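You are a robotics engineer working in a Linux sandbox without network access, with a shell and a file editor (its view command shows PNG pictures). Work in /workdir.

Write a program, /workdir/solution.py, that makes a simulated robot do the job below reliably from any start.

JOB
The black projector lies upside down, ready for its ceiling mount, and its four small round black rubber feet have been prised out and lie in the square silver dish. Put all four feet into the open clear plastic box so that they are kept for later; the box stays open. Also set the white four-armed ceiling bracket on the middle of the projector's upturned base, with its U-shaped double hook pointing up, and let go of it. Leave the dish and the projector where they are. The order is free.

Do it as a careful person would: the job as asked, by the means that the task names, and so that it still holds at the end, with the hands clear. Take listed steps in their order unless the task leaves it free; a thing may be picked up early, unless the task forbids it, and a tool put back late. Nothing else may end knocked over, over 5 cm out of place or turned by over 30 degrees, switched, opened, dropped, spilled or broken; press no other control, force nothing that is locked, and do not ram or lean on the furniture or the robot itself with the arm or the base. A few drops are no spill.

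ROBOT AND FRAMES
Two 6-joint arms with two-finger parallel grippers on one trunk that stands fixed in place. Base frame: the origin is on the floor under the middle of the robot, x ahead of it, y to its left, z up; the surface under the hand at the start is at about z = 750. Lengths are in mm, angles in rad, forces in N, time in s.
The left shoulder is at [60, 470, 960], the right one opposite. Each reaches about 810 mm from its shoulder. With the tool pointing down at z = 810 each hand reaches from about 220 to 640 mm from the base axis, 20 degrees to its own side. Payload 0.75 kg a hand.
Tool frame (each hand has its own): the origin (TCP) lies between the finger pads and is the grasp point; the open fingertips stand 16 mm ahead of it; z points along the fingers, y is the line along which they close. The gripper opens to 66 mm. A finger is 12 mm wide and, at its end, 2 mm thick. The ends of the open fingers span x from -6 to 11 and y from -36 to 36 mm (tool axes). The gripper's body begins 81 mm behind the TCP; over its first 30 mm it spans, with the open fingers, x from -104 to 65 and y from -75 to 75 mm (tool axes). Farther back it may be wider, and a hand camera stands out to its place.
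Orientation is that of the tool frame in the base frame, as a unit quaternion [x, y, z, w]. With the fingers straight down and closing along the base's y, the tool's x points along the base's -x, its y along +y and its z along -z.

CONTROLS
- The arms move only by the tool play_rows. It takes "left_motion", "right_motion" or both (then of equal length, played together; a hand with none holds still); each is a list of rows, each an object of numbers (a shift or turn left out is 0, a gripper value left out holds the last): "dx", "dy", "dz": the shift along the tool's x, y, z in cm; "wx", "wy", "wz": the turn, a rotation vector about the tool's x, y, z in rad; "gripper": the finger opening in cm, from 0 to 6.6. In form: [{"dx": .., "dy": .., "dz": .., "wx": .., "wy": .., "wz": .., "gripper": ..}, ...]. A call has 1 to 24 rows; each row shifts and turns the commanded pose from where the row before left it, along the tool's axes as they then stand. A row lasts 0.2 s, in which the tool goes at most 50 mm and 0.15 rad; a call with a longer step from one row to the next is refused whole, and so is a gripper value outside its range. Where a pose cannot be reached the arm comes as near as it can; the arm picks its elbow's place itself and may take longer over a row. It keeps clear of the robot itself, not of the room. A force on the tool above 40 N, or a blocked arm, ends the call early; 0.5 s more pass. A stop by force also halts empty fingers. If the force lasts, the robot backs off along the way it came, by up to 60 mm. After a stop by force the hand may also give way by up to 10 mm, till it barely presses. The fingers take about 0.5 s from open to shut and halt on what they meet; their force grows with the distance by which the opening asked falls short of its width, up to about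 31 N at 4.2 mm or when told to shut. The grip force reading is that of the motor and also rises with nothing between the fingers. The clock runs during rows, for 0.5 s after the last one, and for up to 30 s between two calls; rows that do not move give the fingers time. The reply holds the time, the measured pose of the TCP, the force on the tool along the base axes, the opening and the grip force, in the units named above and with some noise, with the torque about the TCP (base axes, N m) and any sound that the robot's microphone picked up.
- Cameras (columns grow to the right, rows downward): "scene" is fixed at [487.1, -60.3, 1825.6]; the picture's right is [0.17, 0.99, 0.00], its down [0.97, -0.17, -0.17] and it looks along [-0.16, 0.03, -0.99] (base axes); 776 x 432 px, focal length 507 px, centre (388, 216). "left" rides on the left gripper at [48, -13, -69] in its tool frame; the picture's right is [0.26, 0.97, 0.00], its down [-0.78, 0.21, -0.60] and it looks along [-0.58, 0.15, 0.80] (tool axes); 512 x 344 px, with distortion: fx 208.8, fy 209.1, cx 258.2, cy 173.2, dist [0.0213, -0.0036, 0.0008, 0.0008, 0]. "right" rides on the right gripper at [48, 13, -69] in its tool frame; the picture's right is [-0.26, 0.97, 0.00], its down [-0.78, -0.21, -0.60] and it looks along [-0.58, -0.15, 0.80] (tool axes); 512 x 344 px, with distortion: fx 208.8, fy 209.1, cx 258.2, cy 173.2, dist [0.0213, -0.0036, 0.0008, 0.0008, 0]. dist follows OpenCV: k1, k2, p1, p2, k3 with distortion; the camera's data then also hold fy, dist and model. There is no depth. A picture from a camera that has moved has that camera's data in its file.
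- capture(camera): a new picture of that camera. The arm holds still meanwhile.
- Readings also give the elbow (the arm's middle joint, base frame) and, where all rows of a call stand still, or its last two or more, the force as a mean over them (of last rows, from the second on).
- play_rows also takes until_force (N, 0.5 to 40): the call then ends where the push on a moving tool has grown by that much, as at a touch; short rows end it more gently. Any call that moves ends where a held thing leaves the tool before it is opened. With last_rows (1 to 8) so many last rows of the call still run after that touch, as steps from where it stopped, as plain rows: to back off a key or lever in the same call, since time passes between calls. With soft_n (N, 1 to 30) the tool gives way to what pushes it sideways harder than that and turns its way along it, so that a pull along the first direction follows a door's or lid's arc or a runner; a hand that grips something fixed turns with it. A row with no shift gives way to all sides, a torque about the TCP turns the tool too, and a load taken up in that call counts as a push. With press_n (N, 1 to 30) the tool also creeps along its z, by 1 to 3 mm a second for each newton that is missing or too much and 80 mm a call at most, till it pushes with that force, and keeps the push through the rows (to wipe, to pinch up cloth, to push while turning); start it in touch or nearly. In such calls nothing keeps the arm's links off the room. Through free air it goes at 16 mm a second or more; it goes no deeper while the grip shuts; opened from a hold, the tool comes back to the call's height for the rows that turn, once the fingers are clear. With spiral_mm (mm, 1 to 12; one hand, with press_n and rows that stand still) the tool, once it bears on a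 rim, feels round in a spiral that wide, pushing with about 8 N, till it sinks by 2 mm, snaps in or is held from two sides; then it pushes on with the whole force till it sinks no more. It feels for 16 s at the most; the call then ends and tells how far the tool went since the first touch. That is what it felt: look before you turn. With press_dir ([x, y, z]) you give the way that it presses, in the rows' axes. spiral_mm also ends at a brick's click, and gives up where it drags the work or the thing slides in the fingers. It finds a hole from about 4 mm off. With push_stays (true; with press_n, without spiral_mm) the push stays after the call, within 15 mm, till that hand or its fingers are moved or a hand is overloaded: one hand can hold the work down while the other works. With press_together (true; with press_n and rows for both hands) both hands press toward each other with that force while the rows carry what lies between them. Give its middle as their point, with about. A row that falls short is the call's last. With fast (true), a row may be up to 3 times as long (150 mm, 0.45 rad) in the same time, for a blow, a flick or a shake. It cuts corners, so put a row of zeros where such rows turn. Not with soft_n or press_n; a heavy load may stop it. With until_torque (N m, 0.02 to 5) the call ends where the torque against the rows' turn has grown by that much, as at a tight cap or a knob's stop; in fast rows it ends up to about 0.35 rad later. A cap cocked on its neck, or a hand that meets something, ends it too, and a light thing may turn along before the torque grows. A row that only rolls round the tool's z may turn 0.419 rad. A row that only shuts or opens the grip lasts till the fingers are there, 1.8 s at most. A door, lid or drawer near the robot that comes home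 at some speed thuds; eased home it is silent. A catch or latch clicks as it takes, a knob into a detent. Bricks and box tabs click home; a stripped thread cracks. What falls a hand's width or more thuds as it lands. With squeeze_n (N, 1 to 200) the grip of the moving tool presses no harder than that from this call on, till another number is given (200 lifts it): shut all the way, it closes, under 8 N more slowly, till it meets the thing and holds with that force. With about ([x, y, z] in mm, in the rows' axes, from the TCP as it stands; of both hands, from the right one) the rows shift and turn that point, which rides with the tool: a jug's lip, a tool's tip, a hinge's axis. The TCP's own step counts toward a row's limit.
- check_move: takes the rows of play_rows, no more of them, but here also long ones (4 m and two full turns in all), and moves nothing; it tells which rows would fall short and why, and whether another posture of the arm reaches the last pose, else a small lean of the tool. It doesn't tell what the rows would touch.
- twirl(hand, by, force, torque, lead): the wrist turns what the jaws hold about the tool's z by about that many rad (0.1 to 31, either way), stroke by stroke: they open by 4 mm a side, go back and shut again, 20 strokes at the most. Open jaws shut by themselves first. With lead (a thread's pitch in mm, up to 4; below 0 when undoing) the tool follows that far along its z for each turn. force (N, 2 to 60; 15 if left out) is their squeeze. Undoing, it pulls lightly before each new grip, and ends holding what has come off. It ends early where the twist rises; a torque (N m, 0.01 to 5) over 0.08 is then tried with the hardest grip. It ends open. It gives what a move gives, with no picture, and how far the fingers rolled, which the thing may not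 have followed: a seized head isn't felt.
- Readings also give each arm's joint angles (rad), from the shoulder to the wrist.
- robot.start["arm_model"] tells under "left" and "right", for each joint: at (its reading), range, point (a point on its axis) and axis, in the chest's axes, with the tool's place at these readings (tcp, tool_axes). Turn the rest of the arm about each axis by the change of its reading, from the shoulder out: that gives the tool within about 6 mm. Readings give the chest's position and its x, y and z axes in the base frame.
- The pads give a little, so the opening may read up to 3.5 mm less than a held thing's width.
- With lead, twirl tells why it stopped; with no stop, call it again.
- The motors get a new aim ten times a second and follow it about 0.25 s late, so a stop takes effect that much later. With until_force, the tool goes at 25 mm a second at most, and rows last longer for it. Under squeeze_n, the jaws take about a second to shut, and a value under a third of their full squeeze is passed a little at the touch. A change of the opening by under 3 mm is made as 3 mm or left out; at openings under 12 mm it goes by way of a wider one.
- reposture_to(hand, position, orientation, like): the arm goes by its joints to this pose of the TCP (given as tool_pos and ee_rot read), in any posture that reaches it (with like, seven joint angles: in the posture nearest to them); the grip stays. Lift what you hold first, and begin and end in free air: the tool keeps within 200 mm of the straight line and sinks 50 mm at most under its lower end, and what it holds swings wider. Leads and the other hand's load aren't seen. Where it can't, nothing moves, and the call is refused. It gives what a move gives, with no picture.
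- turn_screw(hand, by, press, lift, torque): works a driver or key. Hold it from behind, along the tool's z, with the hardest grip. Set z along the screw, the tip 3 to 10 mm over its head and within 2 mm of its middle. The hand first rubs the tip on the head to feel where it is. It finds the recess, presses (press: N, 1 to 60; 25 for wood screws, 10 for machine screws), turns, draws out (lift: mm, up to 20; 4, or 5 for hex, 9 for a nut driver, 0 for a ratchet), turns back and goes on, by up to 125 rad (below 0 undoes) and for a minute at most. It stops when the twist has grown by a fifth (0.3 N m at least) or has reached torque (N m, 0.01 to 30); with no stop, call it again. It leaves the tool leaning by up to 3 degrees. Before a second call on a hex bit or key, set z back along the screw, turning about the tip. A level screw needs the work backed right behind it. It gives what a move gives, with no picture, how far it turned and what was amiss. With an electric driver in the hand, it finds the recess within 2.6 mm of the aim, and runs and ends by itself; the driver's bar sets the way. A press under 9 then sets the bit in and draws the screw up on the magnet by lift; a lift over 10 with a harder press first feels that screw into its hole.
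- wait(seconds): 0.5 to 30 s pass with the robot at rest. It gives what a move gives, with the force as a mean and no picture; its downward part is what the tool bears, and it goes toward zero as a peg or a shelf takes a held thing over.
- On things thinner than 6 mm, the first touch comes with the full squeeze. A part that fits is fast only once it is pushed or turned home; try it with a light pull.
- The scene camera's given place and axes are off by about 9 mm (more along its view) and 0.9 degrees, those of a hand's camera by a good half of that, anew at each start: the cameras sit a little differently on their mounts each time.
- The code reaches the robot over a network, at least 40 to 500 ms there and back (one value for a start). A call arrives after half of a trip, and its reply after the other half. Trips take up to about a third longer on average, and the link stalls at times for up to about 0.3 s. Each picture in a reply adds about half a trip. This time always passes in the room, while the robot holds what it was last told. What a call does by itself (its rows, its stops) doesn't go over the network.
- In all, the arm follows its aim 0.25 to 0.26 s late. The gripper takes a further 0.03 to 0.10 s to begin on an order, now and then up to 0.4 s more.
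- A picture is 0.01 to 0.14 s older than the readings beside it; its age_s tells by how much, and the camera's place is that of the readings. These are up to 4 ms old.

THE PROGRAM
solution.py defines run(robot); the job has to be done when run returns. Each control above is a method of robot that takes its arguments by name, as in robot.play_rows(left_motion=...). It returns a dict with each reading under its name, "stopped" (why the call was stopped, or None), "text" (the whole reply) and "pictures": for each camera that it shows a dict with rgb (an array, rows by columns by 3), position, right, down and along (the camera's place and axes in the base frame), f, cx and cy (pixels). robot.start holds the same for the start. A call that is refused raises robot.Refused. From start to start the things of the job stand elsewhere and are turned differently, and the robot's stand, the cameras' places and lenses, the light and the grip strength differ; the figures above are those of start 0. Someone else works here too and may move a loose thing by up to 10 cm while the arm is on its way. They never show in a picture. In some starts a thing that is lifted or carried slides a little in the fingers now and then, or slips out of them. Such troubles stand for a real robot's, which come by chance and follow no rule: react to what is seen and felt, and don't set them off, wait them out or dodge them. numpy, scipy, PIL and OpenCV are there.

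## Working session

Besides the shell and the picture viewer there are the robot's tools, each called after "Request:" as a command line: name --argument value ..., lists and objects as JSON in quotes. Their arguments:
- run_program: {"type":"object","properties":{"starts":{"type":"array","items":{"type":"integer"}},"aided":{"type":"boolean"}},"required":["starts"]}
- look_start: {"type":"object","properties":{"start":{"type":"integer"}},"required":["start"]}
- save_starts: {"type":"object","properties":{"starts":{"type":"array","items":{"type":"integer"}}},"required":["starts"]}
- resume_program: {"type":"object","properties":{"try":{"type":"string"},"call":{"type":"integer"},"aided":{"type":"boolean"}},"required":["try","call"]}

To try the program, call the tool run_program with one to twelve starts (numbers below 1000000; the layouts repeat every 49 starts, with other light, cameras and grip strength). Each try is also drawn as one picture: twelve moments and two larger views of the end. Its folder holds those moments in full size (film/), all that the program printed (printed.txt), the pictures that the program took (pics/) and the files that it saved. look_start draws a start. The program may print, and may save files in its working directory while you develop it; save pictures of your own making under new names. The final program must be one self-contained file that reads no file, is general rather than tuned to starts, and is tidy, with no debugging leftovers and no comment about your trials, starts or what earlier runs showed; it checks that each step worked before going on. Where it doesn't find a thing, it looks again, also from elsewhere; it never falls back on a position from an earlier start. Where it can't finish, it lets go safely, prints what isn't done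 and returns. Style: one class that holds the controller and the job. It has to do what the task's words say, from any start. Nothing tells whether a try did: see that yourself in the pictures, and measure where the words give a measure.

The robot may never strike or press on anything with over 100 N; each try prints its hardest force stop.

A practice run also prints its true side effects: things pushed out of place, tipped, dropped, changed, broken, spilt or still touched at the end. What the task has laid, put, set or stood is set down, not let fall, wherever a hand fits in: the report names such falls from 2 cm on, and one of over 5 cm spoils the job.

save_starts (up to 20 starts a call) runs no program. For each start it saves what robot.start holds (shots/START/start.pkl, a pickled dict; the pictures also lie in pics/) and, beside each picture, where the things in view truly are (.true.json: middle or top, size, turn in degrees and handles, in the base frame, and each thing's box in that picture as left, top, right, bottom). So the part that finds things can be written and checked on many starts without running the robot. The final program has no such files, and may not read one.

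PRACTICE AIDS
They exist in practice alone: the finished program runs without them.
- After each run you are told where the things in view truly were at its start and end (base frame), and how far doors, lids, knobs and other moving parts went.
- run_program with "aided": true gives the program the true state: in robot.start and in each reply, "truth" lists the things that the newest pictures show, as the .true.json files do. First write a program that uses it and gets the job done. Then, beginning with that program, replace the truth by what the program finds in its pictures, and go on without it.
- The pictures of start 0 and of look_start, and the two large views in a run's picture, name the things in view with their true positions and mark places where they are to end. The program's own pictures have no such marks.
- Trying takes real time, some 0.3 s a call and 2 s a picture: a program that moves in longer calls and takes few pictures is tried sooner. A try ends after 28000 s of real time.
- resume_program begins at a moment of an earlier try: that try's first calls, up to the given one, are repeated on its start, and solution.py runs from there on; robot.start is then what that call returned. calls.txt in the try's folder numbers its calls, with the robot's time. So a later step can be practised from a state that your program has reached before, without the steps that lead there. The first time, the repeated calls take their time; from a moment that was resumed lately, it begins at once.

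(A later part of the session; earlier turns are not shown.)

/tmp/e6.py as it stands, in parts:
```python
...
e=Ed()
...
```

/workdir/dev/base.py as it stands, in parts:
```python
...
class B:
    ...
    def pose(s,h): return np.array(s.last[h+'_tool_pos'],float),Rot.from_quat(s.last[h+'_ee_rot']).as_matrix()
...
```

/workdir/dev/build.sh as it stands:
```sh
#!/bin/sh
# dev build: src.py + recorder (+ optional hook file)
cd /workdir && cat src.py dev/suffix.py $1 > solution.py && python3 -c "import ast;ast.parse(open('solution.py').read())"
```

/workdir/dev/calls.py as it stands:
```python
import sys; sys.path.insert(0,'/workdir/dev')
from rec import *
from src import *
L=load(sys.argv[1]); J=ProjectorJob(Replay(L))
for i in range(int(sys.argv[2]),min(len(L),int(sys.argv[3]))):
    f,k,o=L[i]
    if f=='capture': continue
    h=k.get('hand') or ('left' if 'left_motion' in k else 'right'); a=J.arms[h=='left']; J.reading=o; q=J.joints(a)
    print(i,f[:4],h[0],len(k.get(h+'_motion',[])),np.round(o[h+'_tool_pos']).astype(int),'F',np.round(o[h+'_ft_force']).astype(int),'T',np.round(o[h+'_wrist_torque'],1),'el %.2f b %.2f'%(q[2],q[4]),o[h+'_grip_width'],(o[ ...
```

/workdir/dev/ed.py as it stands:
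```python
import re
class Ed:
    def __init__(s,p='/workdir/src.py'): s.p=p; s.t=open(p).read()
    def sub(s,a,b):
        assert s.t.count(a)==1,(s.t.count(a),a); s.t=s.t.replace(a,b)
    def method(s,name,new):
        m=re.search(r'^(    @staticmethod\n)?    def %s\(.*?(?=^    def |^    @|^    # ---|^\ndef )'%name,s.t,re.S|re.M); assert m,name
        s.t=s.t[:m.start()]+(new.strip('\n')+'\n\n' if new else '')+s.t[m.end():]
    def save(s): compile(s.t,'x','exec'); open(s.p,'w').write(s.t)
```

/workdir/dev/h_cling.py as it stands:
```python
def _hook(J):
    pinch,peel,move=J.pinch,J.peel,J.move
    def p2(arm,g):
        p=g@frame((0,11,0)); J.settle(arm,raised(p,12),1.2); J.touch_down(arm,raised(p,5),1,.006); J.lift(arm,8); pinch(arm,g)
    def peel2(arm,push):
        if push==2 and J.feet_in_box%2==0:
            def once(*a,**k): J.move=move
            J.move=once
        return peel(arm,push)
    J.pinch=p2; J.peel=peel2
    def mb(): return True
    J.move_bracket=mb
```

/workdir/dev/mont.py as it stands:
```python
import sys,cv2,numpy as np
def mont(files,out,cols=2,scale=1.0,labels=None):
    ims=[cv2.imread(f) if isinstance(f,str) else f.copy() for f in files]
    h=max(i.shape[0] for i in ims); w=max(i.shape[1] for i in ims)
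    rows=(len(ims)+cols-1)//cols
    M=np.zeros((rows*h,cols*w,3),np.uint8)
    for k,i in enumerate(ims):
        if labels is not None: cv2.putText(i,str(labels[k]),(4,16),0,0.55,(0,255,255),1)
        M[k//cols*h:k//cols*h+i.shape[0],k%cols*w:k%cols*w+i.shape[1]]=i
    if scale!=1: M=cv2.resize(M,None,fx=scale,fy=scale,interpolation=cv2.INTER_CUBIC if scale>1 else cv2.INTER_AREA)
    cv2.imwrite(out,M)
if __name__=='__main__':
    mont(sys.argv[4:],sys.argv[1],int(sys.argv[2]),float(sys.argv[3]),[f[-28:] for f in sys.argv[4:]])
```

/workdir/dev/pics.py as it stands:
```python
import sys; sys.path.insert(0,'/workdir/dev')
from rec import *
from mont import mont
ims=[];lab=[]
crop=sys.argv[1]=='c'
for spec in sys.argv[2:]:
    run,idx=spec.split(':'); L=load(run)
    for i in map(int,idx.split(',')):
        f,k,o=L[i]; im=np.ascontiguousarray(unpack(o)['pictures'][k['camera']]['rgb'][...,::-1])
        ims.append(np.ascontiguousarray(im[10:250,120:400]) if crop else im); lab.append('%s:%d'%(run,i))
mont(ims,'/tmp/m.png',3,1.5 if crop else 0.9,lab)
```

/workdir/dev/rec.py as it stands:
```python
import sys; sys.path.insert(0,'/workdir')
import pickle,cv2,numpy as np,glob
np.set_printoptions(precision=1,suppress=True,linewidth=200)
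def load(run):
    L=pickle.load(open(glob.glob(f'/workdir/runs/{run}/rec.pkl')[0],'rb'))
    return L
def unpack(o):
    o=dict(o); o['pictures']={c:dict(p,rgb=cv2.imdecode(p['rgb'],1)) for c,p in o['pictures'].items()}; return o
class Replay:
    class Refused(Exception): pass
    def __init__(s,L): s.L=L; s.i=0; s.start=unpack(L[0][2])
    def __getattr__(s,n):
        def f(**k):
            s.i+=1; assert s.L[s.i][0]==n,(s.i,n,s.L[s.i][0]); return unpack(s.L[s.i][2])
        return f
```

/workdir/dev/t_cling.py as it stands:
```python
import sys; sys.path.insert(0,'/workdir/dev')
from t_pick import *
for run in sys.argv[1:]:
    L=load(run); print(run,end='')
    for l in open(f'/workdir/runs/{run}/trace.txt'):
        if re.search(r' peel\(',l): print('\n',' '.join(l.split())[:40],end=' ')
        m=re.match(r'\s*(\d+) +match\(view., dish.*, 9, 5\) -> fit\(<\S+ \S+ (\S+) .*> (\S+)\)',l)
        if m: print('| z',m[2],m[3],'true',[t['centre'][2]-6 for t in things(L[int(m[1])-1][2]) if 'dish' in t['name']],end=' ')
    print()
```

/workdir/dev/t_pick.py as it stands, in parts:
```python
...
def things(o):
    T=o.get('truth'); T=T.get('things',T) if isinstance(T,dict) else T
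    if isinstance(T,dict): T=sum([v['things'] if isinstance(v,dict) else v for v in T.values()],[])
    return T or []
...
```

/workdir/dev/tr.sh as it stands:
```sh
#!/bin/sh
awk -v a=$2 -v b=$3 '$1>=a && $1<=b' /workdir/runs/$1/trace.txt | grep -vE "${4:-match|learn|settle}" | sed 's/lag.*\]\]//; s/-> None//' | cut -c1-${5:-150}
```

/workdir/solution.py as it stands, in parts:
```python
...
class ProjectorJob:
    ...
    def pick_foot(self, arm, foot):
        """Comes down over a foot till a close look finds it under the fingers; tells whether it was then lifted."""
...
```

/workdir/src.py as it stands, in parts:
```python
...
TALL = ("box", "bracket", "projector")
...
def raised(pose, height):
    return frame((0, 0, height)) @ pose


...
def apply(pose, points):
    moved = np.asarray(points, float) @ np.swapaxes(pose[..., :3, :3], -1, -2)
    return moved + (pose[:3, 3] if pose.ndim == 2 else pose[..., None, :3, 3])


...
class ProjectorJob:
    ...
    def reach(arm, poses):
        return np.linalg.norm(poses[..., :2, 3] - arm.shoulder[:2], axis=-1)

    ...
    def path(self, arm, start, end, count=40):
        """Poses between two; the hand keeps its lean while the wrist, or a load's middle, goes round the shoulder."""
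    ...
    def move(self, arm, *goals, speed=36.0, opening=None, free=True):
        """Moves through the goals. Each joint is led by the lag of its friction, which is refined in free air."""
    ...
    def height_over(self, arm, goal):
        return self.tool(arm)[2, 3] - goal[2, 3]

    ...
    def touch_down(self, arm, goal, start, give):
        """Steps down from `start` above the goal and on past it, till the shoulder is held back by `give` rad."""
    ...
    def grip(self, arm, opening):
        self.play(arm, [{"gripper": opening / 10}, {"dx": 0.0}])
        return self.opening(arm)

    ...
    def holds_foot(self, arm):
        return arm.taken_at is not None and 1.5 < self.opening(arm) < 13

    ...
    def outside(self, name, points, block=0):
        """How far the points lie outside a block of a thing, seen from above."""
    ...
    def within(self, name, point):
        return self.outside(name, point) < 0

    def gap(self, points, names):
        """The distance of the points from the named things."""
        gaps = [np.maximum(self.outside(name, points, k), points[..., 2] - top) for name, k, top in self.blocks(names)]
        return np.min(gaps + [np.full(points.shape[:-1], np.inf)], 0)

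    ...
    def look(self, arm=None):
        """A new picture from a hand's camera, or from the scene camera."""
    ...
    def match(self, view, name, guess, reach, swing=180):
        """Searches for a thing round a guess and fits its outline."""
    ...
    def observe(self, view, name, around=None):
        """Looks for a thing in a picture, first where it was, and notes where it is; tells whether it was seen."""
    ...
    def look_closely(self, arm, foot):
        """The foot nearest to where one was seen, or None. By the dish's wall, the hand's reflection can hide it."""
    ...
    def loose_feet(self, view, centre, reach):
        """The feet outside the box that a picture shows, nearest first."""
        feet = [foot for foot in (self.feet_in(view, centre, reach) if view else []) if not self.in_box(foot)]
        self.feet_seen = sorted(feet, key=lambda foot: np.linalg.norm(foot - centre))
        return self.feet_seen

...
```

```bash
cd /workdir && export OMP_NUM_THREADS=1; rm /tmp/m.png; python dev/pics.py c 037_start82:145,147,163; sh dev/tr.sh 037_start82 146 148; sh dev/tr.sh 037_start53 81 92 "match|learn|settle|feet_in" 120; python - <<'E'
import sys; sys.path.insert(0,'dev')
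from t_pick import *
L=load('037_start53')
for i in range(81,94): print(i,[(t['name'][:3],np.round(t['centre']).astype(int).tolist()) for t in things(L[i][2]) if t['name'] in('screw dish','rubber foot') and t['centre'][1]>-100])
E
```

```text
146  feet_in(viewR, [290.7, -149.2, 750.0], 130) -> ([275.6, -248.5, 753.0], [324.0, -265.5, 753.0], [309.0, -253.5, 753.0], [293.1, -179.4, 750.0])
146  pick_foot(R, [293.1, -179.4, 750.0]) -> False
146   move(R, <294.6 -175.2 788.3 y71.3 t0.0>)  err [-0.4, 1.3, 2.4] rot 0.4  g 22.1
148   feet_in(viewR, [293.1, -179.4, 750.0], 110) -> ([308.9, -253.7, 753.0])
148 stow_foot() -> False
148  inspect(R, dish, (-10, 0, 100), 62.4, 66.0) -> viewR
148   move(R, <276.7 -55.9 861.5 y62.4 t0.0>)  err [0.4, -1.4, 0.7] rot 0.1  g 65.5
 81  pick_foot(R, [316.2, 21.1, 754.0]) -> False
 81   move(R, <315.2 19.2 792.8 y62.4 t22.5>)  err [-2.2, -0.5, -2.0] rot 0.5  g 22.2
 83    move(R, <305.9 25.3 782.8 y62.4 t22.5>)  err [0.4, -0.1, 1.1] rot 0.0  g 22.2
 84   touch_down(R, <305.9 25.3 775.8 y62.4 t22.5>, 1, 0.0) 
 84    move(R, <305.9 25.3 776.8 y62.4 t22.5>)  err [0.5, 1.9, 4.5] rot 0.6  g 21.9
 85   move(R, <306.4 27.1 789.3 y62.5 t23.0>)  err [0.4, 2.0, 1.6] rot 0.5  g 22.2
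 86   pinch(R, <315.6 20.2 770.8 y62.4 t22.5>) 
 86     move(R, <315.6 20.2 780.8 y62.4 t22.5>)  err [-0.7, -0.0, -1.1] rot 0.4  g 22.2
 87    touch_down(R, <315.6 20.2 770.8 y62.4 t22.5>, 0.5, 0.0) 
 87     move(R, <315.6 20.2 771.3 y62.4 t22.5>)  err [0.6, -0.8, 1.7] rot 0.5  g 22.2
 88     move(R, <315.6 20.2 769.6 y62.4 t22.5>)  err [2.7, 2.3, 4.2] rot 0.7  g 22.2
 89    move(R, <315.6 20.2 774.6 y62.4 t22.5>)  err [0.1, -1.2, 0.1] rot 0.1  g 22.2
 90    grip(R, 0) -> 0.0
 91  free_hand(R) 
 91   let_go(R) 
 91    grip(R, 18.0) -> 18.0
 92    move(R, <316.0 19.3 850.1 y62.5 t22.5>)  err [1.1, 1.0, 2.9] rot 0.4  g 18.0
81 [('rub', [318, 25, 757]), ('rub', [316, -9, 756]), ('rub', [359, 27, 757]), ('scr', [335, 8, 756])]
82 [('rub', [318, 25, 757]), ('rub', [316, -9, 756]), ('rub', [359, 27, 757]), ('scr', [335, 8, 756])]
83 [('rub', [318, 25, 757]), ('rub', [316, -9, 756]), ('rub', [359, 27, 757]), ('scr', [335, 8, 756])]
84 [('rub', [319, 27, 756]), ('rub', [317, -7, 756]), ('rub', [360, 29, 756]), ('scr', [336, 10, 756])]
85 [('rub', [319, 27, 757]), ('rub', [317, -7, 756]), ('rub', [360, 29, 757]), ('scr', [336, 10, 756])]
86 [('rub', [319, 27, 757]), ('rub', [317, -7, 756]), ('rub', [360, 29, 757]), ('scr', [336, 10, 756])]
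87 [('rub', [319, 28, 757]), ('rub', [318, -7, 756]), ('rub', [360, 29, 757]), ('scr', [337, 10, 756])]
88 [('rub', [321, 29, 756]), ('rub', [319, -5, 756]), ('rub', [362, 31, 756]), ('scr', [338, 12, 756])]
89 [('rub', [320, 29, 757]), ('rub', [319, -5, 756]), ('rub', [361, 31, 757]), ('scr', [338, 12, 756])]
90 [('rub', [323, 29, 757]), ('rub', [321, -6, 756]), ('rub', [364, 30, 757]), ('scr', [340, 11, 756])]
91 [('rub', [323, 29, 757]), ('rub', [321, -6, 756]), ('rub', [364, 30, 757]), ('scr', [340, 11, 756])]
92 [('rub', [323, 29, 757]), ('rub', [321, -6, 756]), ('rub', [364, 30, 757]), ('scr', [340, 11, 756])]
93 [('rub', [323, 29, 757]), ('rub', [321, -6, 756]), ('rub', [364, 30, 757]), ('scr', [340, 11, 756])]
```

View /tmp/m.png

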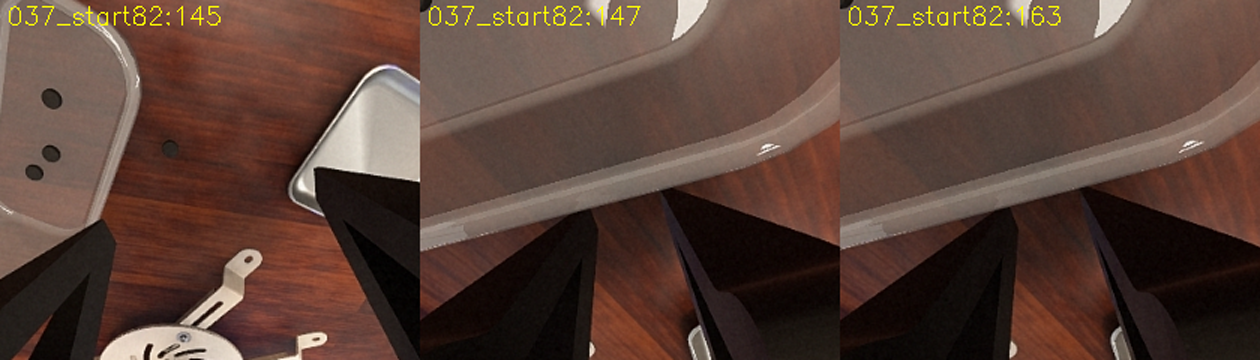

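```bash
cd /workdir && export OMP_NUM_THREADS=1; cat > dev/t_drag.py <<'E'
import sys,os; sys.path.insert(0,'/workdir/dev')
from t_pick import *
R=[]
for run in sys.argv[1:]:
    L=load(run); cur=None
    def dish(i): return np.array([t['centre'][:2] for t in things(L[i][2]) if t['name']=='screw dish'] or [[np.nan]*2])[0]
    for l in open(f'/workdir/runs/{run}/trace.txt'):
        m=re.match(r'\s*(\d+) +pinch\(., <.* y(\S+) t(\S+)>',l)
        if m: cur=dict(i=int(m[1]),yaw=np.radians(float(m[2])),lean=float(m[3]),mv=[]); continue
        if cur is None: continue
        m=re.match(r'\s*(\d+)( +)move.*err \[(\S+), (\S+), (\S+)\]',l)
        if 'touch_down' in l: cur['mv']=[]
        if m: cur['mv'].append((int(m[1]),len(m[2]),np.array([float(m[3]),float(m[4])])))
        m=re.match(r'\s*(\d+) +grip.*-> (\S+)',l)
        if m:
            u=np.array([[np.cos(cur['yaw']),np.sin(cur['yaw'])],[-np.sin(cur['yaw']),np.cos(cur['yaw'])]]); d0=dish(cur['i']-1)
            t=[x for x in cur['mv'] if x[1]==cur['mv'][0][1]]; e=cur['mv'][-1]
            R.append([cur['lean'],len(t),*(u@t[-1][2]),*(u@(dish(t[-1][0])-d0)),*(u@e[2]),*(u@(dish(e[0])-d0)),float(m[2])]); cur=None
R=np.array(R); R=R[np.isfinite(R).all(1)]; np.set_printoptions(precision=1,suppress=True)
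print('n',len(R),'misses',(R[:,-1]<5).sum(),'\nlean steps | touch hand xy, dish xy | ease hand xy, dish xy | width'); print(R.mean(0)); print(R.std(0))
for name,rel in (('now',R[:,8:10]-R[:,6:8]),('at touch',R[:,4:6]-R[:,2:4])): print(name,rel.mean(0),rel.std(0),abs(rel).max(0))
print(R[np.argsort(-abs(R[:,8]-R[:,6]))[:8]])
E
python dev/t_drag.py $(ls runs | grep -E "^03[3-6]")
```

```text
n 111 misses 3 
lean steps | touch hand xy, dish xy | ease hand xy, dish xy | width
[ 0.4  3.5  1.8  0.2  0.7  0.1  0.1 -0.   0.3  0.1  8.6]
[2.8 0.7 0.8 0.8 0.8 0.5 0.8 0.6 0.9 0.5 1.4]
now [0.3 0.1] [1.2 0.8] [3.6 2.5]
at touch [-1.1 -0.1] [1.1 0.8] [4.2 2.8]
[[ 0.   3.   0.6 -0.7  2.2  0.5 -1.4 -0.7  2.2  0.5  9. ]
 [ 0.   3.   1.4 -0.9  2.2  0.4 -1.8  0.6  1.4 -0.2  9. ]
 [ 0.   3.   1.5 -0.4  0.   0.   1.6 -0.3 -1.4  0.   8.8]
 [ 0.   4.   2.  -0.3 -0.9 -0.3  1.2 -0.7 -1.3  0.6  9. ]
 [ 0.   3.   2.1  0.4  1.4 -0.2 -1.   0.5  1.4 -0.2  8.7]
 [ 0.   3.   1.3 -0.2  2.2  0.5 -0.2 -0.1  2.2  0.5  8.8]
 [ 0.   4.   2.4  0.2  2.8 -0.2 -0.1  0.2  2.2  0.5  8.8]
 [ 0.   4.   3.4  0.3 -0.8 -0.6  0.8  0.3 -1.4  0.2  8.8]]
```

```bash
cd /workdir && export OMP_NUM_THREADS=1; cat >> dev/t_drag.py <<'E'
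print('missed'); print(R[R[:,-1]<5]); print('leaning'); print(R[R[:,0]>4])
E
python dev/t_drag.py $(ls runs | grep -E "^03[3-6]") | sed -n '/missed/,$p'; for r in $(ls runs | grep -E "^03[3-6]"); do n=$(grep -c "pick_foot.*False" runs/$r/trace.txt); [ $n -gt 0 ] && echo $r $n; done; for r in $(ls runs | grep -E "^02[5-9]|^03[0-2]"); do grep -q "^def _hook" runs/$r/solution.py || echo -n "$r "; done
```

```text
missed
[[ 0.   1.   1.8 -0.4  0.   0.  -0.5 -0.4  0.   0.   0. ]
 [ 0.   3.   2.6  1.   0.   0.   0.9 -0.1  0.   0.   0. ]
 [ 0.   1.   1.9  0.4  0.   0.  -0.   0.4  0.   0.   0. ]]
leaning
[[22.5  2.   2.   0.2  1.4 -0.3  0.1  0.2  0.   0.   8.8]
 [20.   2.   2.3  0.3  1.4 -0.4  1.4 -0.1 -0.4 -1.4  8.8]]
034_start63 2
035_start122 1
025_start82 
```

```bash
cd /workdir && export OMP_NUM_THREADS=1; for r in 034_start63 035_start122; do grep -B12 "grip(R, 0) -> 0.0" runs/$r/trace.txt | grep -vE "match|learn|settle" | sed 's/lag.*\]\]//; s/-> None//' | cut -c1-110;  grep "grip(R, 0)" runs/$r/trace.txt | awk '{printf "%s:%s ",$1,$NF}'; echo; done;  grep -B6 "grip(R, 0) -> 8" runs/034_start63/trace.txt | grep -vE "match|learn|settle" | sed 's/lag.*\]\]//; s/-> None//' | cut -c1-110 | head -16
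```

```text
 30  pick_foot(R, [403.0, -32.4, 754.0]) -> False
 30   move(R, <406.8 -30.1 792.3 y31.9 t0.0>)  err [0.4, -0.3, -4.9] rot 0.5  g 21.6
 32   feet_in(viewR, [402.6, -32.9, 754.0], 110) -> ([366.6, -32.5, 754.0], [402.5, -32.5, 754.0], [366.6, -68
 32   pinch(R, <406.3 -30.2 770.3 y31.9 t0.0>) 
 32     move(R, <406.3 -30.2 780.3 y31.9 t0.0>)  err [0.6, -0.8, 0.7] rot 0.2  g 21.6
 33    touch_down(R, <406.3 -30.2 770.3 y31.9 t0.0>, 0.5, 0.0) 
 33     move(R, <406.3 -30.2 770.8 y31.9 t0.0>)  err [1.7, 0.6, 3.4] rot 0.4  g 21.6
 34    move(R, <406.3 -30.2 775.0 y31.9 t0.0>)  err [-0.2, -0.6, -0.5] rot 0.2  g 21.6
 35    grip(R, 0) -> 0.0
--
 42   feet_in(viewR, [401.0, -30.9, 754.0], 110) -> ([404.4, -72.9, 754.0], [400.9, -30.5, 754.0], [365.9, -67
 42   pinch(R, <404.7 -28.1 770.3 y32.2 t0.0>) 
 42     move(R, <404.7 -28.1 780.3 y32.2 t0.0>)  err [-0.2, -0.9, -2.1] rot 0.4  g 21.6
 43    touch_down(R, <404.7 -28.1 770.3 y32.2 t0.0>, 0.5, 0.0) 
 43     move(R, <404.7 -28.1 770.8 y32.2 t0.0>)  err [0.3, 1.0, 0.4] rot 0.2  g 21.6
 44     move(R, <404.7 -28.1 769.1 y32.2 t0.0>)  err [0.6, 0.8, 1.5] rot 0.3  g 21.9
 45     move(R, <404.7 -28.1 767.4 y32.2 t0.0>)  err [1.7, 2.2, 5.7] rot 0.5  g 21.6
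 46    move(R, <404.7 -28.1 774.0 y32.2 t0.0>)  err [0.8, 0.4, 0.3] rot 0.2  g 21.6
 47    grip(R, 0) -> 0.0
16:9.0 35:0.0 47:0.0 59:9.0 81:8.7 102:9.0 126:37.8 
  8  pick_foot(R, [402.2, -38.1, 754.0]) -> False
  8   move(R, <404.9 -34.6 792.3 y51.6 t0.0>)  err [-0.1, -1.1, 0.1] rot 0.2  g 21.8
 10   feet_in(viewR, [402.6, -38.5, 754.0], 110) -> ([367.0, -37.5, 754.0], [403.0, -73.5, 754.0], [403.0, -37
 10   pinch(R, <405.8 -34.0 770.3 y51.6 t0.0>) 
 10     move(R, <405.8 -34.0 780.3 y51.6 t0.0>)  err [-0.7, -1.0, -2.0] rot 0.3  g 21.8
 11    touch_down(R, <405.8 -34.0 770.3 y51.6 t0.0>, 0.5, 0.0) 
 11     move(R, <405.8 -34.0 770.8 y51.6 t0.0>)  err [0.9, 1.7, 3.9] rot 0.2  g 21.8
 12    move(R, <405.8 -34.0 775.5 y51.6 t0.0>)  err [-0.3, 0.2, -0.5] rot 0.2  g 21.8
 13    grip(R, 0) -> 0.0
13:0.0 28:9.0 51:9.0 72:9.0 94:9.0 118:37.8 
 76    touch_down(R, <367.9 -64.8 770.3 y52.8 t0.0>, 0.5, 0.0) 
 76     move(R, <367.9 -64.8 770.8 y52.8 t0.0>)  err [-0.1, 0.9, -0.6] rot 0.3  g 22.2
 77     move(R, <367.9 -64.8 769.3 y52.8 t0.0>)  err [0.5, 0.5, 0.4] rot 0.4  g 22.2
 78     move(R, <367.9 -64.8 767.7 y52.8 t0.0>)  err [1.0, 1.6, 2.7] rot 0.5  g 22.2
 79     move(R, <367.9 -64.8 766.2 y52.8 t0.0>)  err [1.3, 1.4, 3.7] rot 0.5  g 22.2
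 80    move(R, <367.9 -64.8 770.8 y52.8 t0.0>)  err [0.7, -0.1, -0.3] rot 0.1  g 22.2
 81    grip(R, 0) -> 8.7
```

```bash
cd /workdir && export OMP_NUM_THREADS=1; python dev/calls.py 034_start63 32 36; python dev/calls.py 034_start63 42 48; python dev/calls.py 034_start63 54 60; python dev/calls.py 035_start122 10 14;  python dev/calls.py 035_start122 20 29; sh dev/tr.sh 034_start63 52 59 "match|learn|settle|feet_in" 100; sh dev/tr.sh 035_start122 18 28 "match|learn|settle|feet_in" 100; rm /tmp/m.png; python dev/pics.py c 034_start63:31,41,53 035_start122:9,19
```

```text
32 play r 5 [402 -31 778] F [-4 -5 -2] T [0. 0. 0.] el 0.79 b 1.22 21.6 
33 play r 6 [404 -30 771] F [-13 -17   0] T [ 0.3 -0.3  0. ] el 0.79 b 1.20 21.6 
34 play r 5 [403 -31 772] F [-1 -2  0] T [-0.4  0.3  0. ] el 0.79 b 1.21 21.6 
35 play r 2 [403 -31 772] F [ -8 -13  -1] T [ 0.1  0.  -0. ] el 0.78 b 1.21 0.0 
42 play r 5 [401 -29 776] F [-6 -9 -3] T [ 0.4 -0.2  0. ] el 0.78 b 1.22 21.6 
43 play r 6 [401 -28 768] F [-5 -7 -2] T [ 0.3 -0.1 -0. ] el 0.78 b 1.20 21.6 
44 play r 5 [402 -28 767] F [4 6 0] T [-0.2 -0.   0. ] el 0.78 b 1.19 21.9 
45 play r 5 [403 -27 770] F [-13 -18   0] T [ 0.3 -0.3  0.1] el 0.77 b 1.20 21.6 
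46 play r 5 [402 -27 772] F [-10 -14  -2] T [ 0.4 -0.2 -0. ] el 0.78 b 1.20 21.6 
47 play r 2 [402 -26 773] F [2 3 0] T [-0.4  0.2 -0. ] el 0.78 b 1.20 0.0 
54 play r 5 [402 -27 779] F [-6 -9 -1] T [ 0.1 -0.3  0. ] el 0.78 b 1.22 22.2 
55 play r 6 [402 -28 768] F [-1 -2 -2] T [-0.1  0.1  0. ] el 0.78 b 1.20 22.2 
56 play r 5 [402 -27 769] F [-6 -7 -1] T [ 0.  -0.1  0. ] el 0.78 b 1.20 22.2 
57 play r 6 [402 -27 768] F [ 7 10  0] T [-0.3  0.3 -0. ] el 0.78 b 1.20 22.2 
58 play r 5 [400 -29 768] F [ 5  6 -2] T [-0.3  0.3  0. ] el 0.79 b 1.20 22.2 
59 play r 2 [400 -29 769] F [-3 -4  0] T [ 0.3 -0.2  0. ] el 0.79 b 1.20 9.0 
10 play r 5 [399 -32 780] F [-3 -3 -1] T [0.2 0.  0. ] el 0.81 b 1.21 21.8 
11 play r 5 [400 -30 775] F [-11 -15  -1] T [ 0.4 -0.2 -0. ] el 0.80 b 1.20 21.8 
12 play r 5 [400 -31 777] F [-5 -6 -2] T [-0.  -0.1  0. ] el 0.81 b 1.20 21.8 
13 play r 2 [400 -30 779] F [-10 -13  -1] T [ 0.4 -0.2 -0.1] el 0.81 b 1.20 0.0 
20 play r 5 [399 -30 784] F [-12 -14   0] T [ 0.4 -0.2 -0.1] el 0.80 b 1.22 22.4 
21 play r 4 [400 -30 784] F [1 1 0] T [ 0.   0.1 -0. ] el 0.80 b 1.21 22.4 
22 play r 4 [399 -31 781] F [ 9 11 -2] T [-0.1  0.1 -0. ] el 0.81 b 1.20 22.4 
23 play r 6 [399 -32 773] F [-4 -4  0] T [ 0.1  0.1 -0. ] el 0.83 b 1.18 22.4 
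24 play r 5 [399 -32 772] F [13 16  1] T [-0.3  0.4  0.1] el 0.82 b 1.18 22.4 
25 play r 5 [399 -31 772] F [-12 -16   0] T [ 0.3 -0.4  0. ] el 0.82 b 1.18 22.4 
26 play r 5 [400 -32 773] F [-3 -4 -2] T [ 0.4 -0.2 -0. ] el 0.81 b 1.19 22.4 
27 play r 5 [399 -31 772] F [12 16  0] T [-0.2  0.4  0. ] el 0.82 b 1.19 22.4 
28 play r 2 [399 -31 772] F [11 15  1] T [-0.3  0.3 -0. ] el 0.82 b 1.19 9.0 
 52  pick_foot(R, [400.8, -30.9, 754.0]) -> True
 52   move(R, <404.6 -28.5 792.3 y32.2 t0.0>)  err [0.3, -1.0, -2.4] rot 0.4  g 22.2
 54   pinch(R, <404.6 -28.1 770.3 y32.2 t0.0>) 
 54     move(R, <404.6 -28.1 780.3 y32.2 t0.0>)  err [0.5, 0.7, 0.6] rot 0.2  g 22.2
 55    touch_down(R, <404.6 -28.1 770.3 y32.2 t0.0>, 0.5, 0.0) 
 55     move(R, <404.6 -28.1 770.8 y32.2 t0.0>)  err [0.7, 0.2, 0.9] rot 0.2  g 22.2
 56     move(R, <404.6 -28.1 769.1 y32.2 t0.0>)  err [-0.1, 0.7, 1.7] rot 0.1  g 22.2
 57     move(R, <404.6 -28.1 767.4 y32.2 t0.0>)  err [0.4, 1.4, 3.9] rot 0.3  g 22.2
 58    move(R, <404.6 -28.1 772.2 y32.2 t0.0>)  err [-0.9, -0.9, -1.3] rot 0.2  g 22.2
 59    grip(R, 0) -> 9.0
 18  pick_foot(R, [402.6, -37.8, 754.0]) -> True
 18   move(R, <405.3 -34.3 792.3 y51.6 t0.0>)  err [1.0, -0.8, -1.4] rot 0.1  g 22.4
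 20   pinch(R, <405.6 -33.9 770.3 y51.6 t0.0>) 
 20     move(R, <405.6 -33.9 780.3 y51.6 t0.0>)  err [0.4, 1.6, 2.8] rot 0.1  g 22.4
 21     move(R, <405.6 -33.9 780.3 y51.6 t0.0>)  err [1.1, 1.6, 2.2] rot 0.3  g 22.4
 22     move(R, <405.6 -33.9 780.3 y51.6 t0.0>)  err [0.4, 0.0, -0.3] rot 0.2  g 22.4
 23    touch_down(R, <405.6 -33.9 770.3 y51.6 t0.0>, 0.5, 0.0) 
 23     move(R, <405.6 -33.9 770.8 y51.6 t0.0>)  err [-1.0, -1.0, 0.3] rot 0.2  g 22.4
 24     move(R, <405.6 -33.9 769.1 y51.6 t0.0>)  err [-0.4, -0.3, 2.0] rot 0.3  g 22.4
 25     move(R, <405.6 -33.9 767.5 y51.6 t0.0>)  err [-0.2, -0.0, 3.4] rot 0.3  g 22.4
 26    move(R, <405.6 -33.9 771.7 y51.6 t0.0>)  err [0.3, -0.7, 0.6] rot 0.3  g 22.4
 27    move(R, <405.6 -33.9 770.9 y51.6 t0.0>)  err [0.0, 0.2, 0.5] rot 0.2  g 22.4
 28    grip(R, 0) -> 9.0
```

View /tmp/m.png

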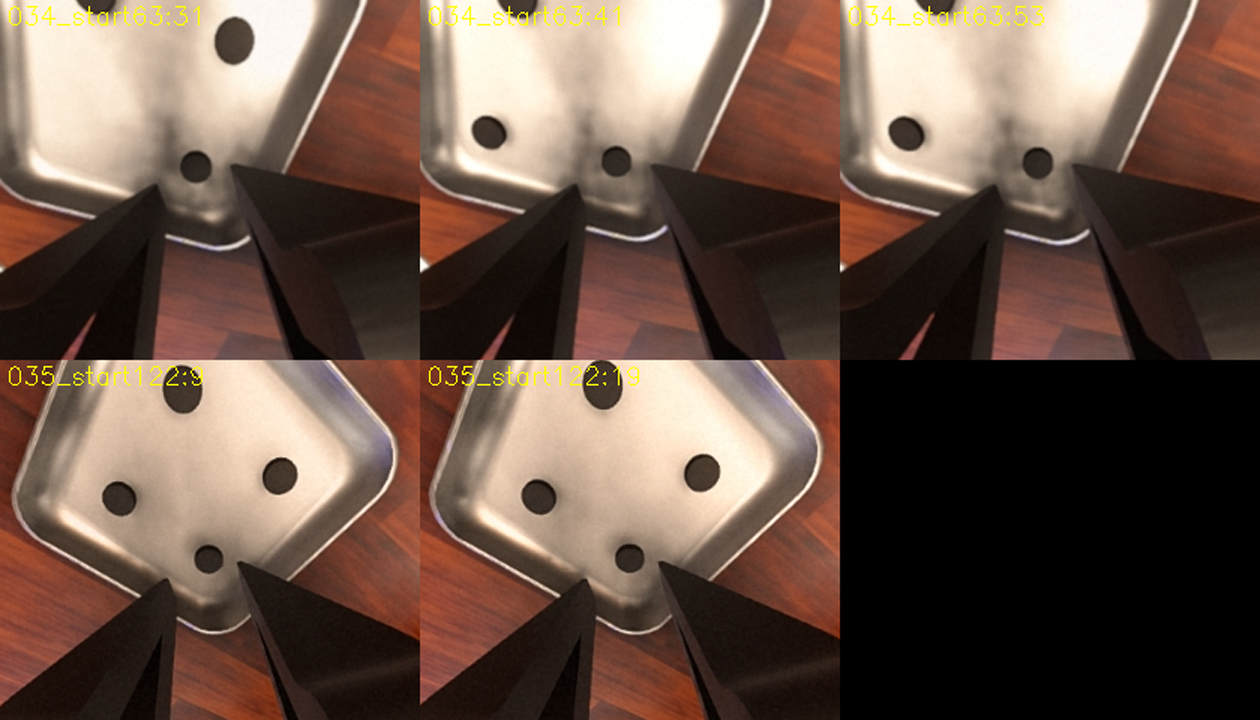

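```bash
cd /workdir && export OMP_NUM_THREADS=1; python - <<'E'
import sys; sys.path.insert(0,'dev')
from ed import Ed
e=Ed()
e.method('touch_down','''    def touch_down(self, arm, goal, start, give):
        """Steps down from `start` above the goal and on past it, till the shoulder is held back by `give` rad.

        Gives the goal at the least height that the hand reached.
        """
        give *= self.reach(arm, goal)
        lowest = self.height_over(arm, goal)
        for above in np.arange(start, -8 - give, -0.5 * give):
            if lowest > above:
                self.move(arm, raised(goal, above), speed=10.0, free=False)
                lowest = min(lowest, self.height_over(arm, goal))
            if above < min(start, lowest - give):
                break
        return raised(goal, lowest)
''')
e.sub('''            self.touch_down(arm, inside, 0.5, 0.006)
            inside = raised(inside, self.height_over(arm, inside) + 0.5)
''','''            inside = raised(self.touch_down(arm, inside, 0.5, 0.006), 0.8)
''')
e.sub('''        self.touch_down(arm, grasp, 0.5, 0.006)
        floor = raised(grasp, self.height_over(arm, grasp))
        for above in (0.8, 0.0, -0.6, -1.2):
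''','''        floor = self.touch_down(arm, grasp, 0.5, 0.0055)
        for above in (1.0, 0.2, -0.5, -1.2):
''')
e.sub("self.height_over(arm, floor) < 1.2","self.height_over(arm, floor) < 1.5")
e.method('look_closely','''    def look_closely(self, arm, foot):
        """The foot nearest to where one was seen, or None. The earlier sighting stands where the foot can be hidden
        from so near: by the hand's reflection in the dish's wall, or by a tall thing beside it."""
        view = self.look(arm)
        on_dish = apply(np.linalg.inv(self.things["dish"]), foot)
        in_dish = self.within("dish", foot) and self.observe(view, "dish")
        if in_dish:
            foot = apply(self.things["dish"], on_dish)
        feet = self.loose_feet(view, foot, 110)
        by_wall = in_dish and self.outside("dish", foot) > -16
        screened = self.gap(np.linspace(foot, view.pose[:3, 3], 20), TALL).min() < 5
        if (by_wall or screened) and all(np.linalg.norm(foot - other) > 8 for other in feet):
            return foot
        return feet[0] if feet else None
''')
e.sub('''        return any(self.holds_foot(arm) and self.peel(arm, push) for push in (2, 4, 6))
''','''        return self.lift_foot(arm)
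''')
e.sub('''    def peel(self, arm, push):''','''    def lift_foot(self, arm):
        """Tells whether the foot came away at once. One that has borne the dish's weight needs a new grip."""
        for clung, push in enumerate((2, 4, 6)):
            if self.holds_foot(arm) and self.peel(arm, push):
                return not clung
        return False

    def peel(self, arm, push):''')
e.sub("share = min(0.8, max(0.5,","share = min(0.9, max(0.5,")
e.save()
E
sed -i 's/J.touch_down(arm,raised(p,5),1,.006); J.lift(arm,8); pinch(arm,g)/J.touch_down(arm,raised(p,5),1,.006); J.lift(arm,8)/; s/^    def p2(arm,g):/    done=[]\n    def p2(arm,g):\n        if any(np.linalg.norm(g[:3,3]-d)<14 for d in done): return pinch(arm,g)\n        done.append(g[:3,3]); J.tried_spots.pop()/' dev/h_cling.py; cat dev/h_cling.py | head -8; sh dev/build.sh dev/h_cling.py
```

```text
def _hook(J):
    pinch,peel,move=J.pinch,J.peel,J.move
    done=[]
    def p2(arm,g):
        if any(np.linalg.norm(g[:3,3]-d)<14 for d in done): return pinch(arm,g)
        done.append(g[:3,3]); J.tried_spots.pop()
        p=g@frame((0,11,0)); J.settle(arm,raised(p,12),1.2); J.touch_down(arm,raised(p,5),1,.006); J.lift(arm,8)
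    def peel2(arm,push):
```

Request:
run_program --starts '[53,82]' --aided true

```text
start 53: the program ran to its end; ended at 315 s after 172 calls; force stops 0; side effects: none; picture: runs/038_start53/film.png
truly, at the start (base frame, mm): rubber foot middle [312.0, 18.0, 756.0], turned -90.0 degrees; food box middle [307.0, -223.0, 780.0], turned 163.0 degrees; rubber foot middle [312.0, -18.0, 756.0], turned -90.0 degrees; rubber foot middle [348.0, 18.0, 756.0], turned -90.0 degrees; rubber foot middle [348.0, -18.0, 756.0], turned -90.0 degrees; ceiling bracket middle [560.0, -100.0, 775.0], turned -90.0 degrees; projector middle [340.0, 236.0, 810.0], turned -90.0 degrees; screw dish middle [330.0, 0.0, 756.0], turned -90.0 degrees; tilt foot middle [244.0, 220.0, 857.0], turned -90.0 degrees; focus ring middle [195.0, 154.0, 822.0], turned to 20.0 degrees (shut 0.0, open 120.0); lens cap middle [185.0, 154.0, 822.0], turned -90.0 degrees; lid middle [380.0, -550.0, 763.0], turned -90.0 degrees; dust filter middle [369.0, 379.0, 817.0], turned -90.0 degrees; video lead plug middle [620.0, -520.0, 755.0], turned 0.0 degrees; second bracket arm middle [544.0, -17.0, 767.0], slid to -0.0 (shut -48.0, open 22.0); first bracket arm middle [481.0, -85.0, 767.0], slid to 0.0 (shut -46.0, open 24.0)
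truly, at the end (base frame, mm): rubber foot middle [328.0, -209.0, 758.0], turned -85.0 degrees; food box middle [317.0, -203.0, 780.0], turned 164.0 degrees; rubber foot middle [329.0, -199.0, 756.0], turned 145.0 degrees; rubber foot middle [338.0, -222.0, 757.0], turned -110.0 degrees; rubber foot middle [292.0, -205.0, 757.0], turned -76.0 degrees; ceiling bracket middle [560.0, -100.0, 775.0], turned -90.0 degrees; projector middle [340.0, 236.0, 810.0], turned -90.0 degrees; screw dish middle [330.0, 15.0, 756.0], turned -97.0 degrees; lid middle [380.0, -550.0, 763.0], turned -90.0 degrees; dust filter middle [369.0, 379.0, 817.0], turned -90.0 degrees; tilt foot middle [244.0, 220.0, 857.0], turned -90.0 degrees
truly, parts that move: focus ring turns from 0 (shut) to 120 (open) degrees: 20 at the start, 20 to 20 on the way, 20 at the end; second bracket arm slides from -48 (shut) to 22 (open) mm: -0 at the start, -0 to -0 on the way, -0 at the end; first bracket arm slides from -46 (shut) to 24 (open) mm: 0 at the start, 0 to 0 on the way, 0 at the end; second arm pivot turns from -60 (shut) to 40 (open) degrees: 0 at the start, 0 to 0 on the way, 0 at the end; bracket yoke turns from 0 (shut) to 360 (open) degrees: 0 at the start, 0 to 0 on the way, 0 at the end; fourth arm pivot turns from -60 (shut) to 40 (open) degrees: -0 at the start, -0 to -0 on the way, -0 at the end; first arm pivot turns from -60 (shut) to 40 (open) degrees: 0 at the start, 0 to 0 on the way, 0 at the end; fourth bracket arm slides from -48 (shut) to 22 (open) mm: 0 at the start, 0 to 0 on the way, 0 at the end
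stow_foot was cut short: stopped in row 5 (right hand): the held thing left the tool; the commanded pose is now the measured one
stow_foot was cut short: stopped in row 7 (right hand): the held thing left the tool; the commanded pose is now the measured one
Not done: the bracket was not seen on the middle of the projector.
calls 173 seated False cpu 9 feet 4

start 82: the program ran to its end; ended at 261 s after 158 calls; force stops 0; side effects: none; picture: runs/038_start82/film.png
truly, at the start (base frame, mm): rubber foot middle [262.0, -32.0, 756.0], turned -90.0 degrees; food box middle [303.0, -249.0, 780.0], turned 163.0 degrees; rubber foot middle [262.0, -68.0, 756.0], turned -90.0 degrees; rubber foot middle [298.0, -32.0, 756.0], turned -90.0 degrees; rubber foot middle [298.0, -68.0, 756.0], turned -90.0 degrees; ceiling bracket middle [510.0, -150.0, 775.0], turned -90.0 degrees; projector middle [390.0, 310.0, 810.0], turned -20.0 degrees; screw dish middle [280.0, -50.0, 756.0], turned -90.0 degrees; lens cap middle [413.0, 136.0, 822.0], turned -20.0 degrees; focus ring middle [416.0, 145.0, 822.0], turned to 20.0 degrees (shut 0.0, open 120.0); tilt foot middle [372.0, 215.0, 857.0], turned -20.0 degrees; second bracket arm middle [494.0, -67.0, 767.0], slid to -0.0 (shut -48.0, open 22.0); first bracket arm middle [431.0, -135.0, 767.0], slid to 0.0 (shut -46.0, open 24.0); first arm pivot middle [452.0, -147.0, 774.0], turned to 0.0 degrees (shut -60.0, open 40.0); bracket yoke middle [510.0, -149.0, 792.0], turned to 0.0 degrees (shut 0.0, open 360.0); third arm pivot middle [568.0, -153.0, 774.0], turned to -0.0 degrees (shut -60.0, open 40.0)
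truly, at the end (base frame, mm): food box middle [303.0, -249.0, 780.0], turned 163.0 degrees; ceiling bracket middle [510.0, -150.0, 775.0], turned -90.0 degrees; projector middle [390.0, 310.0, 810.0], turned -20.0 degrees; screw dish middle [283.0, -48.0, 756.0], turned -97.0 degrees; lid middle [330.0, -600.0, 763.0], turned -90.0 degrees; dust filter middle [268.0, 387.0, 817.0], turned -20.0 degrees; video lead plug middle [570.0, -570.0, 755.0], turned 0.0 degrees
truly, parts that move: focus ring turns from 0 (shut) to 120 (open) degrees: 20 at the start, 20 to 20 on the way, 20 at the end; second bracket arm slides from -48 (shut) to 22 (open) mm: -0 at the start, -0 to -0 on the way, -0 at the end; first bracket arm slides from -46 (shut) to 24 (open) mm: 0 at the start, 0 to 0 on the way, 0 at the end; first arm pivot turns from -60 (shut) to 40 (open) degrees: 0 at the start, 0 to 0 on the way, 0 at the end; bracket yoke turns from 0 (shut) to 360 (open) degrees: 0 at the start, 0 to 0 on the way, 0 at the end; third arm pivot turns from -60 (shut) to 40 (open) degrees: -0 at the start, -0 to -0 on the way, -0 at the end; second arm pivot turns from -60 (shut) to 40 (open) degrees: 0 at the start, 0 to 0 on the way, 0 at the end; fourth arm pivot turns from -60 (shut) to 40 (open) degrees: -0 at the start, -0 to -0 on the way, -0 at the end
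Not done: the bracket was not seen on the middle of the projector.
calls 159 seated False cpu 8 feet 4
```

```bash
cd /workdir && ls runs | tail -5 && python dev/t_cling.py 038_start53 | cut -c1-200 | head -60; grep -n -i "cut" runs/038_start53/trace.txt | cut -c1-220 | head; cat dev/h_cling.py
```

```text
037_start55
037_start74
037_start82
038_start53
038_start82
038_start53
 24 peel(R, 2) -> False | z 750.1 0.06/0.50 true [784.0] | z 784.5 0.25/0.39 true [784.0] 
 26 peel(R, 4) -> True | z 749.6 0.49/0.51 true [750.0] | z 786.0 0.02/0.42 true [750.0] 
 42 peel(R, 2) -> True | z 749.7 0.49/0.50 true [750.0] | z 786.1 0.04/0.38 true [750.0] 
 73 peel(R, 2) -> True | z 750.0 0.50/0.50 true [750.0] | z 785.8 0.01/0.43 true [750.0] 
 108 peel(R, 2) -> True | z 749.9 0.57/0.57 true [750.0] | z 785.5 0.27/0.48 true [750.0] 
 125 peel(R, 2) -> True | z 749.6 0.51/0.54 true [750.0] | z 787.1 0.02/0.43 true [750.0] 
 156 peel(R, 2) -> True | z 749.7 0.60/0.60 true [750.0] | z 784.1 0.06/0.51 true [750.0] 
193: 98 stow_foot() CUT stopped in row 5 (right hand): the held thing left the tool;
218:110  put_foot(R) CUT stopped in row 5 (right hand): the held thing left the tool;
219:110   inspect(R, box, (-10, 0, 50), 72.9) CUT stopped in row 5 (right hand): the held thing left the tool;
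220:110    move(R, <309.1 -5.9 857.3 y-18.0 t5.3>, <302.2 -235.6 860.0 y72.9 t0.0>, <302.2 -235.6 860.0 y72.9 t0.0>) CUT stopped in row 5 (right hand): the held thing left the tool;
226:114 stow_foot() CUT stopped in row 7 (right hand): the held thing left the tool;
252:127  put_foot(R) CUT stopped in row 7 (right hand): the held thing left the tool;
259:130   lower(R, <314.6 -224.3 775.3 y73.1 t0.0>) CUT stopped in row 7 (right hand): the held thing left the tool;
262:132    move(R, <314.6 -224.3 775.3 y73.1 t0.0>) CUT stopped in row 7 (right hand): the held thing left the tool;
def _hook(J):
    pinch,peel,move=J.pinch,J.peel,J.move
    done=[]
    def p2(arm,g):
        if any(np.linalg.norm(g[:3,3]-d)<14 for d in done): return pinch(arm,g)
        done.append(g[:3,3]); J.tried_spots.pop()
        p=g@frame((0,11,0)); J.settle(arm,raised(p,12),1.2); J.touch_down(arm,raised(p,5),1,.006); J.lift(arm,8)
    def peel2(arm,push):
        if push==2 and J.feet_in_box%2==0:
            def once(*a,**k): J.move=move
            J.move=once
        return peel(arm,push)
    J.pinch=p2; J.peel=peel2
    def mb(): return True
    J.move_bracket=mb
```

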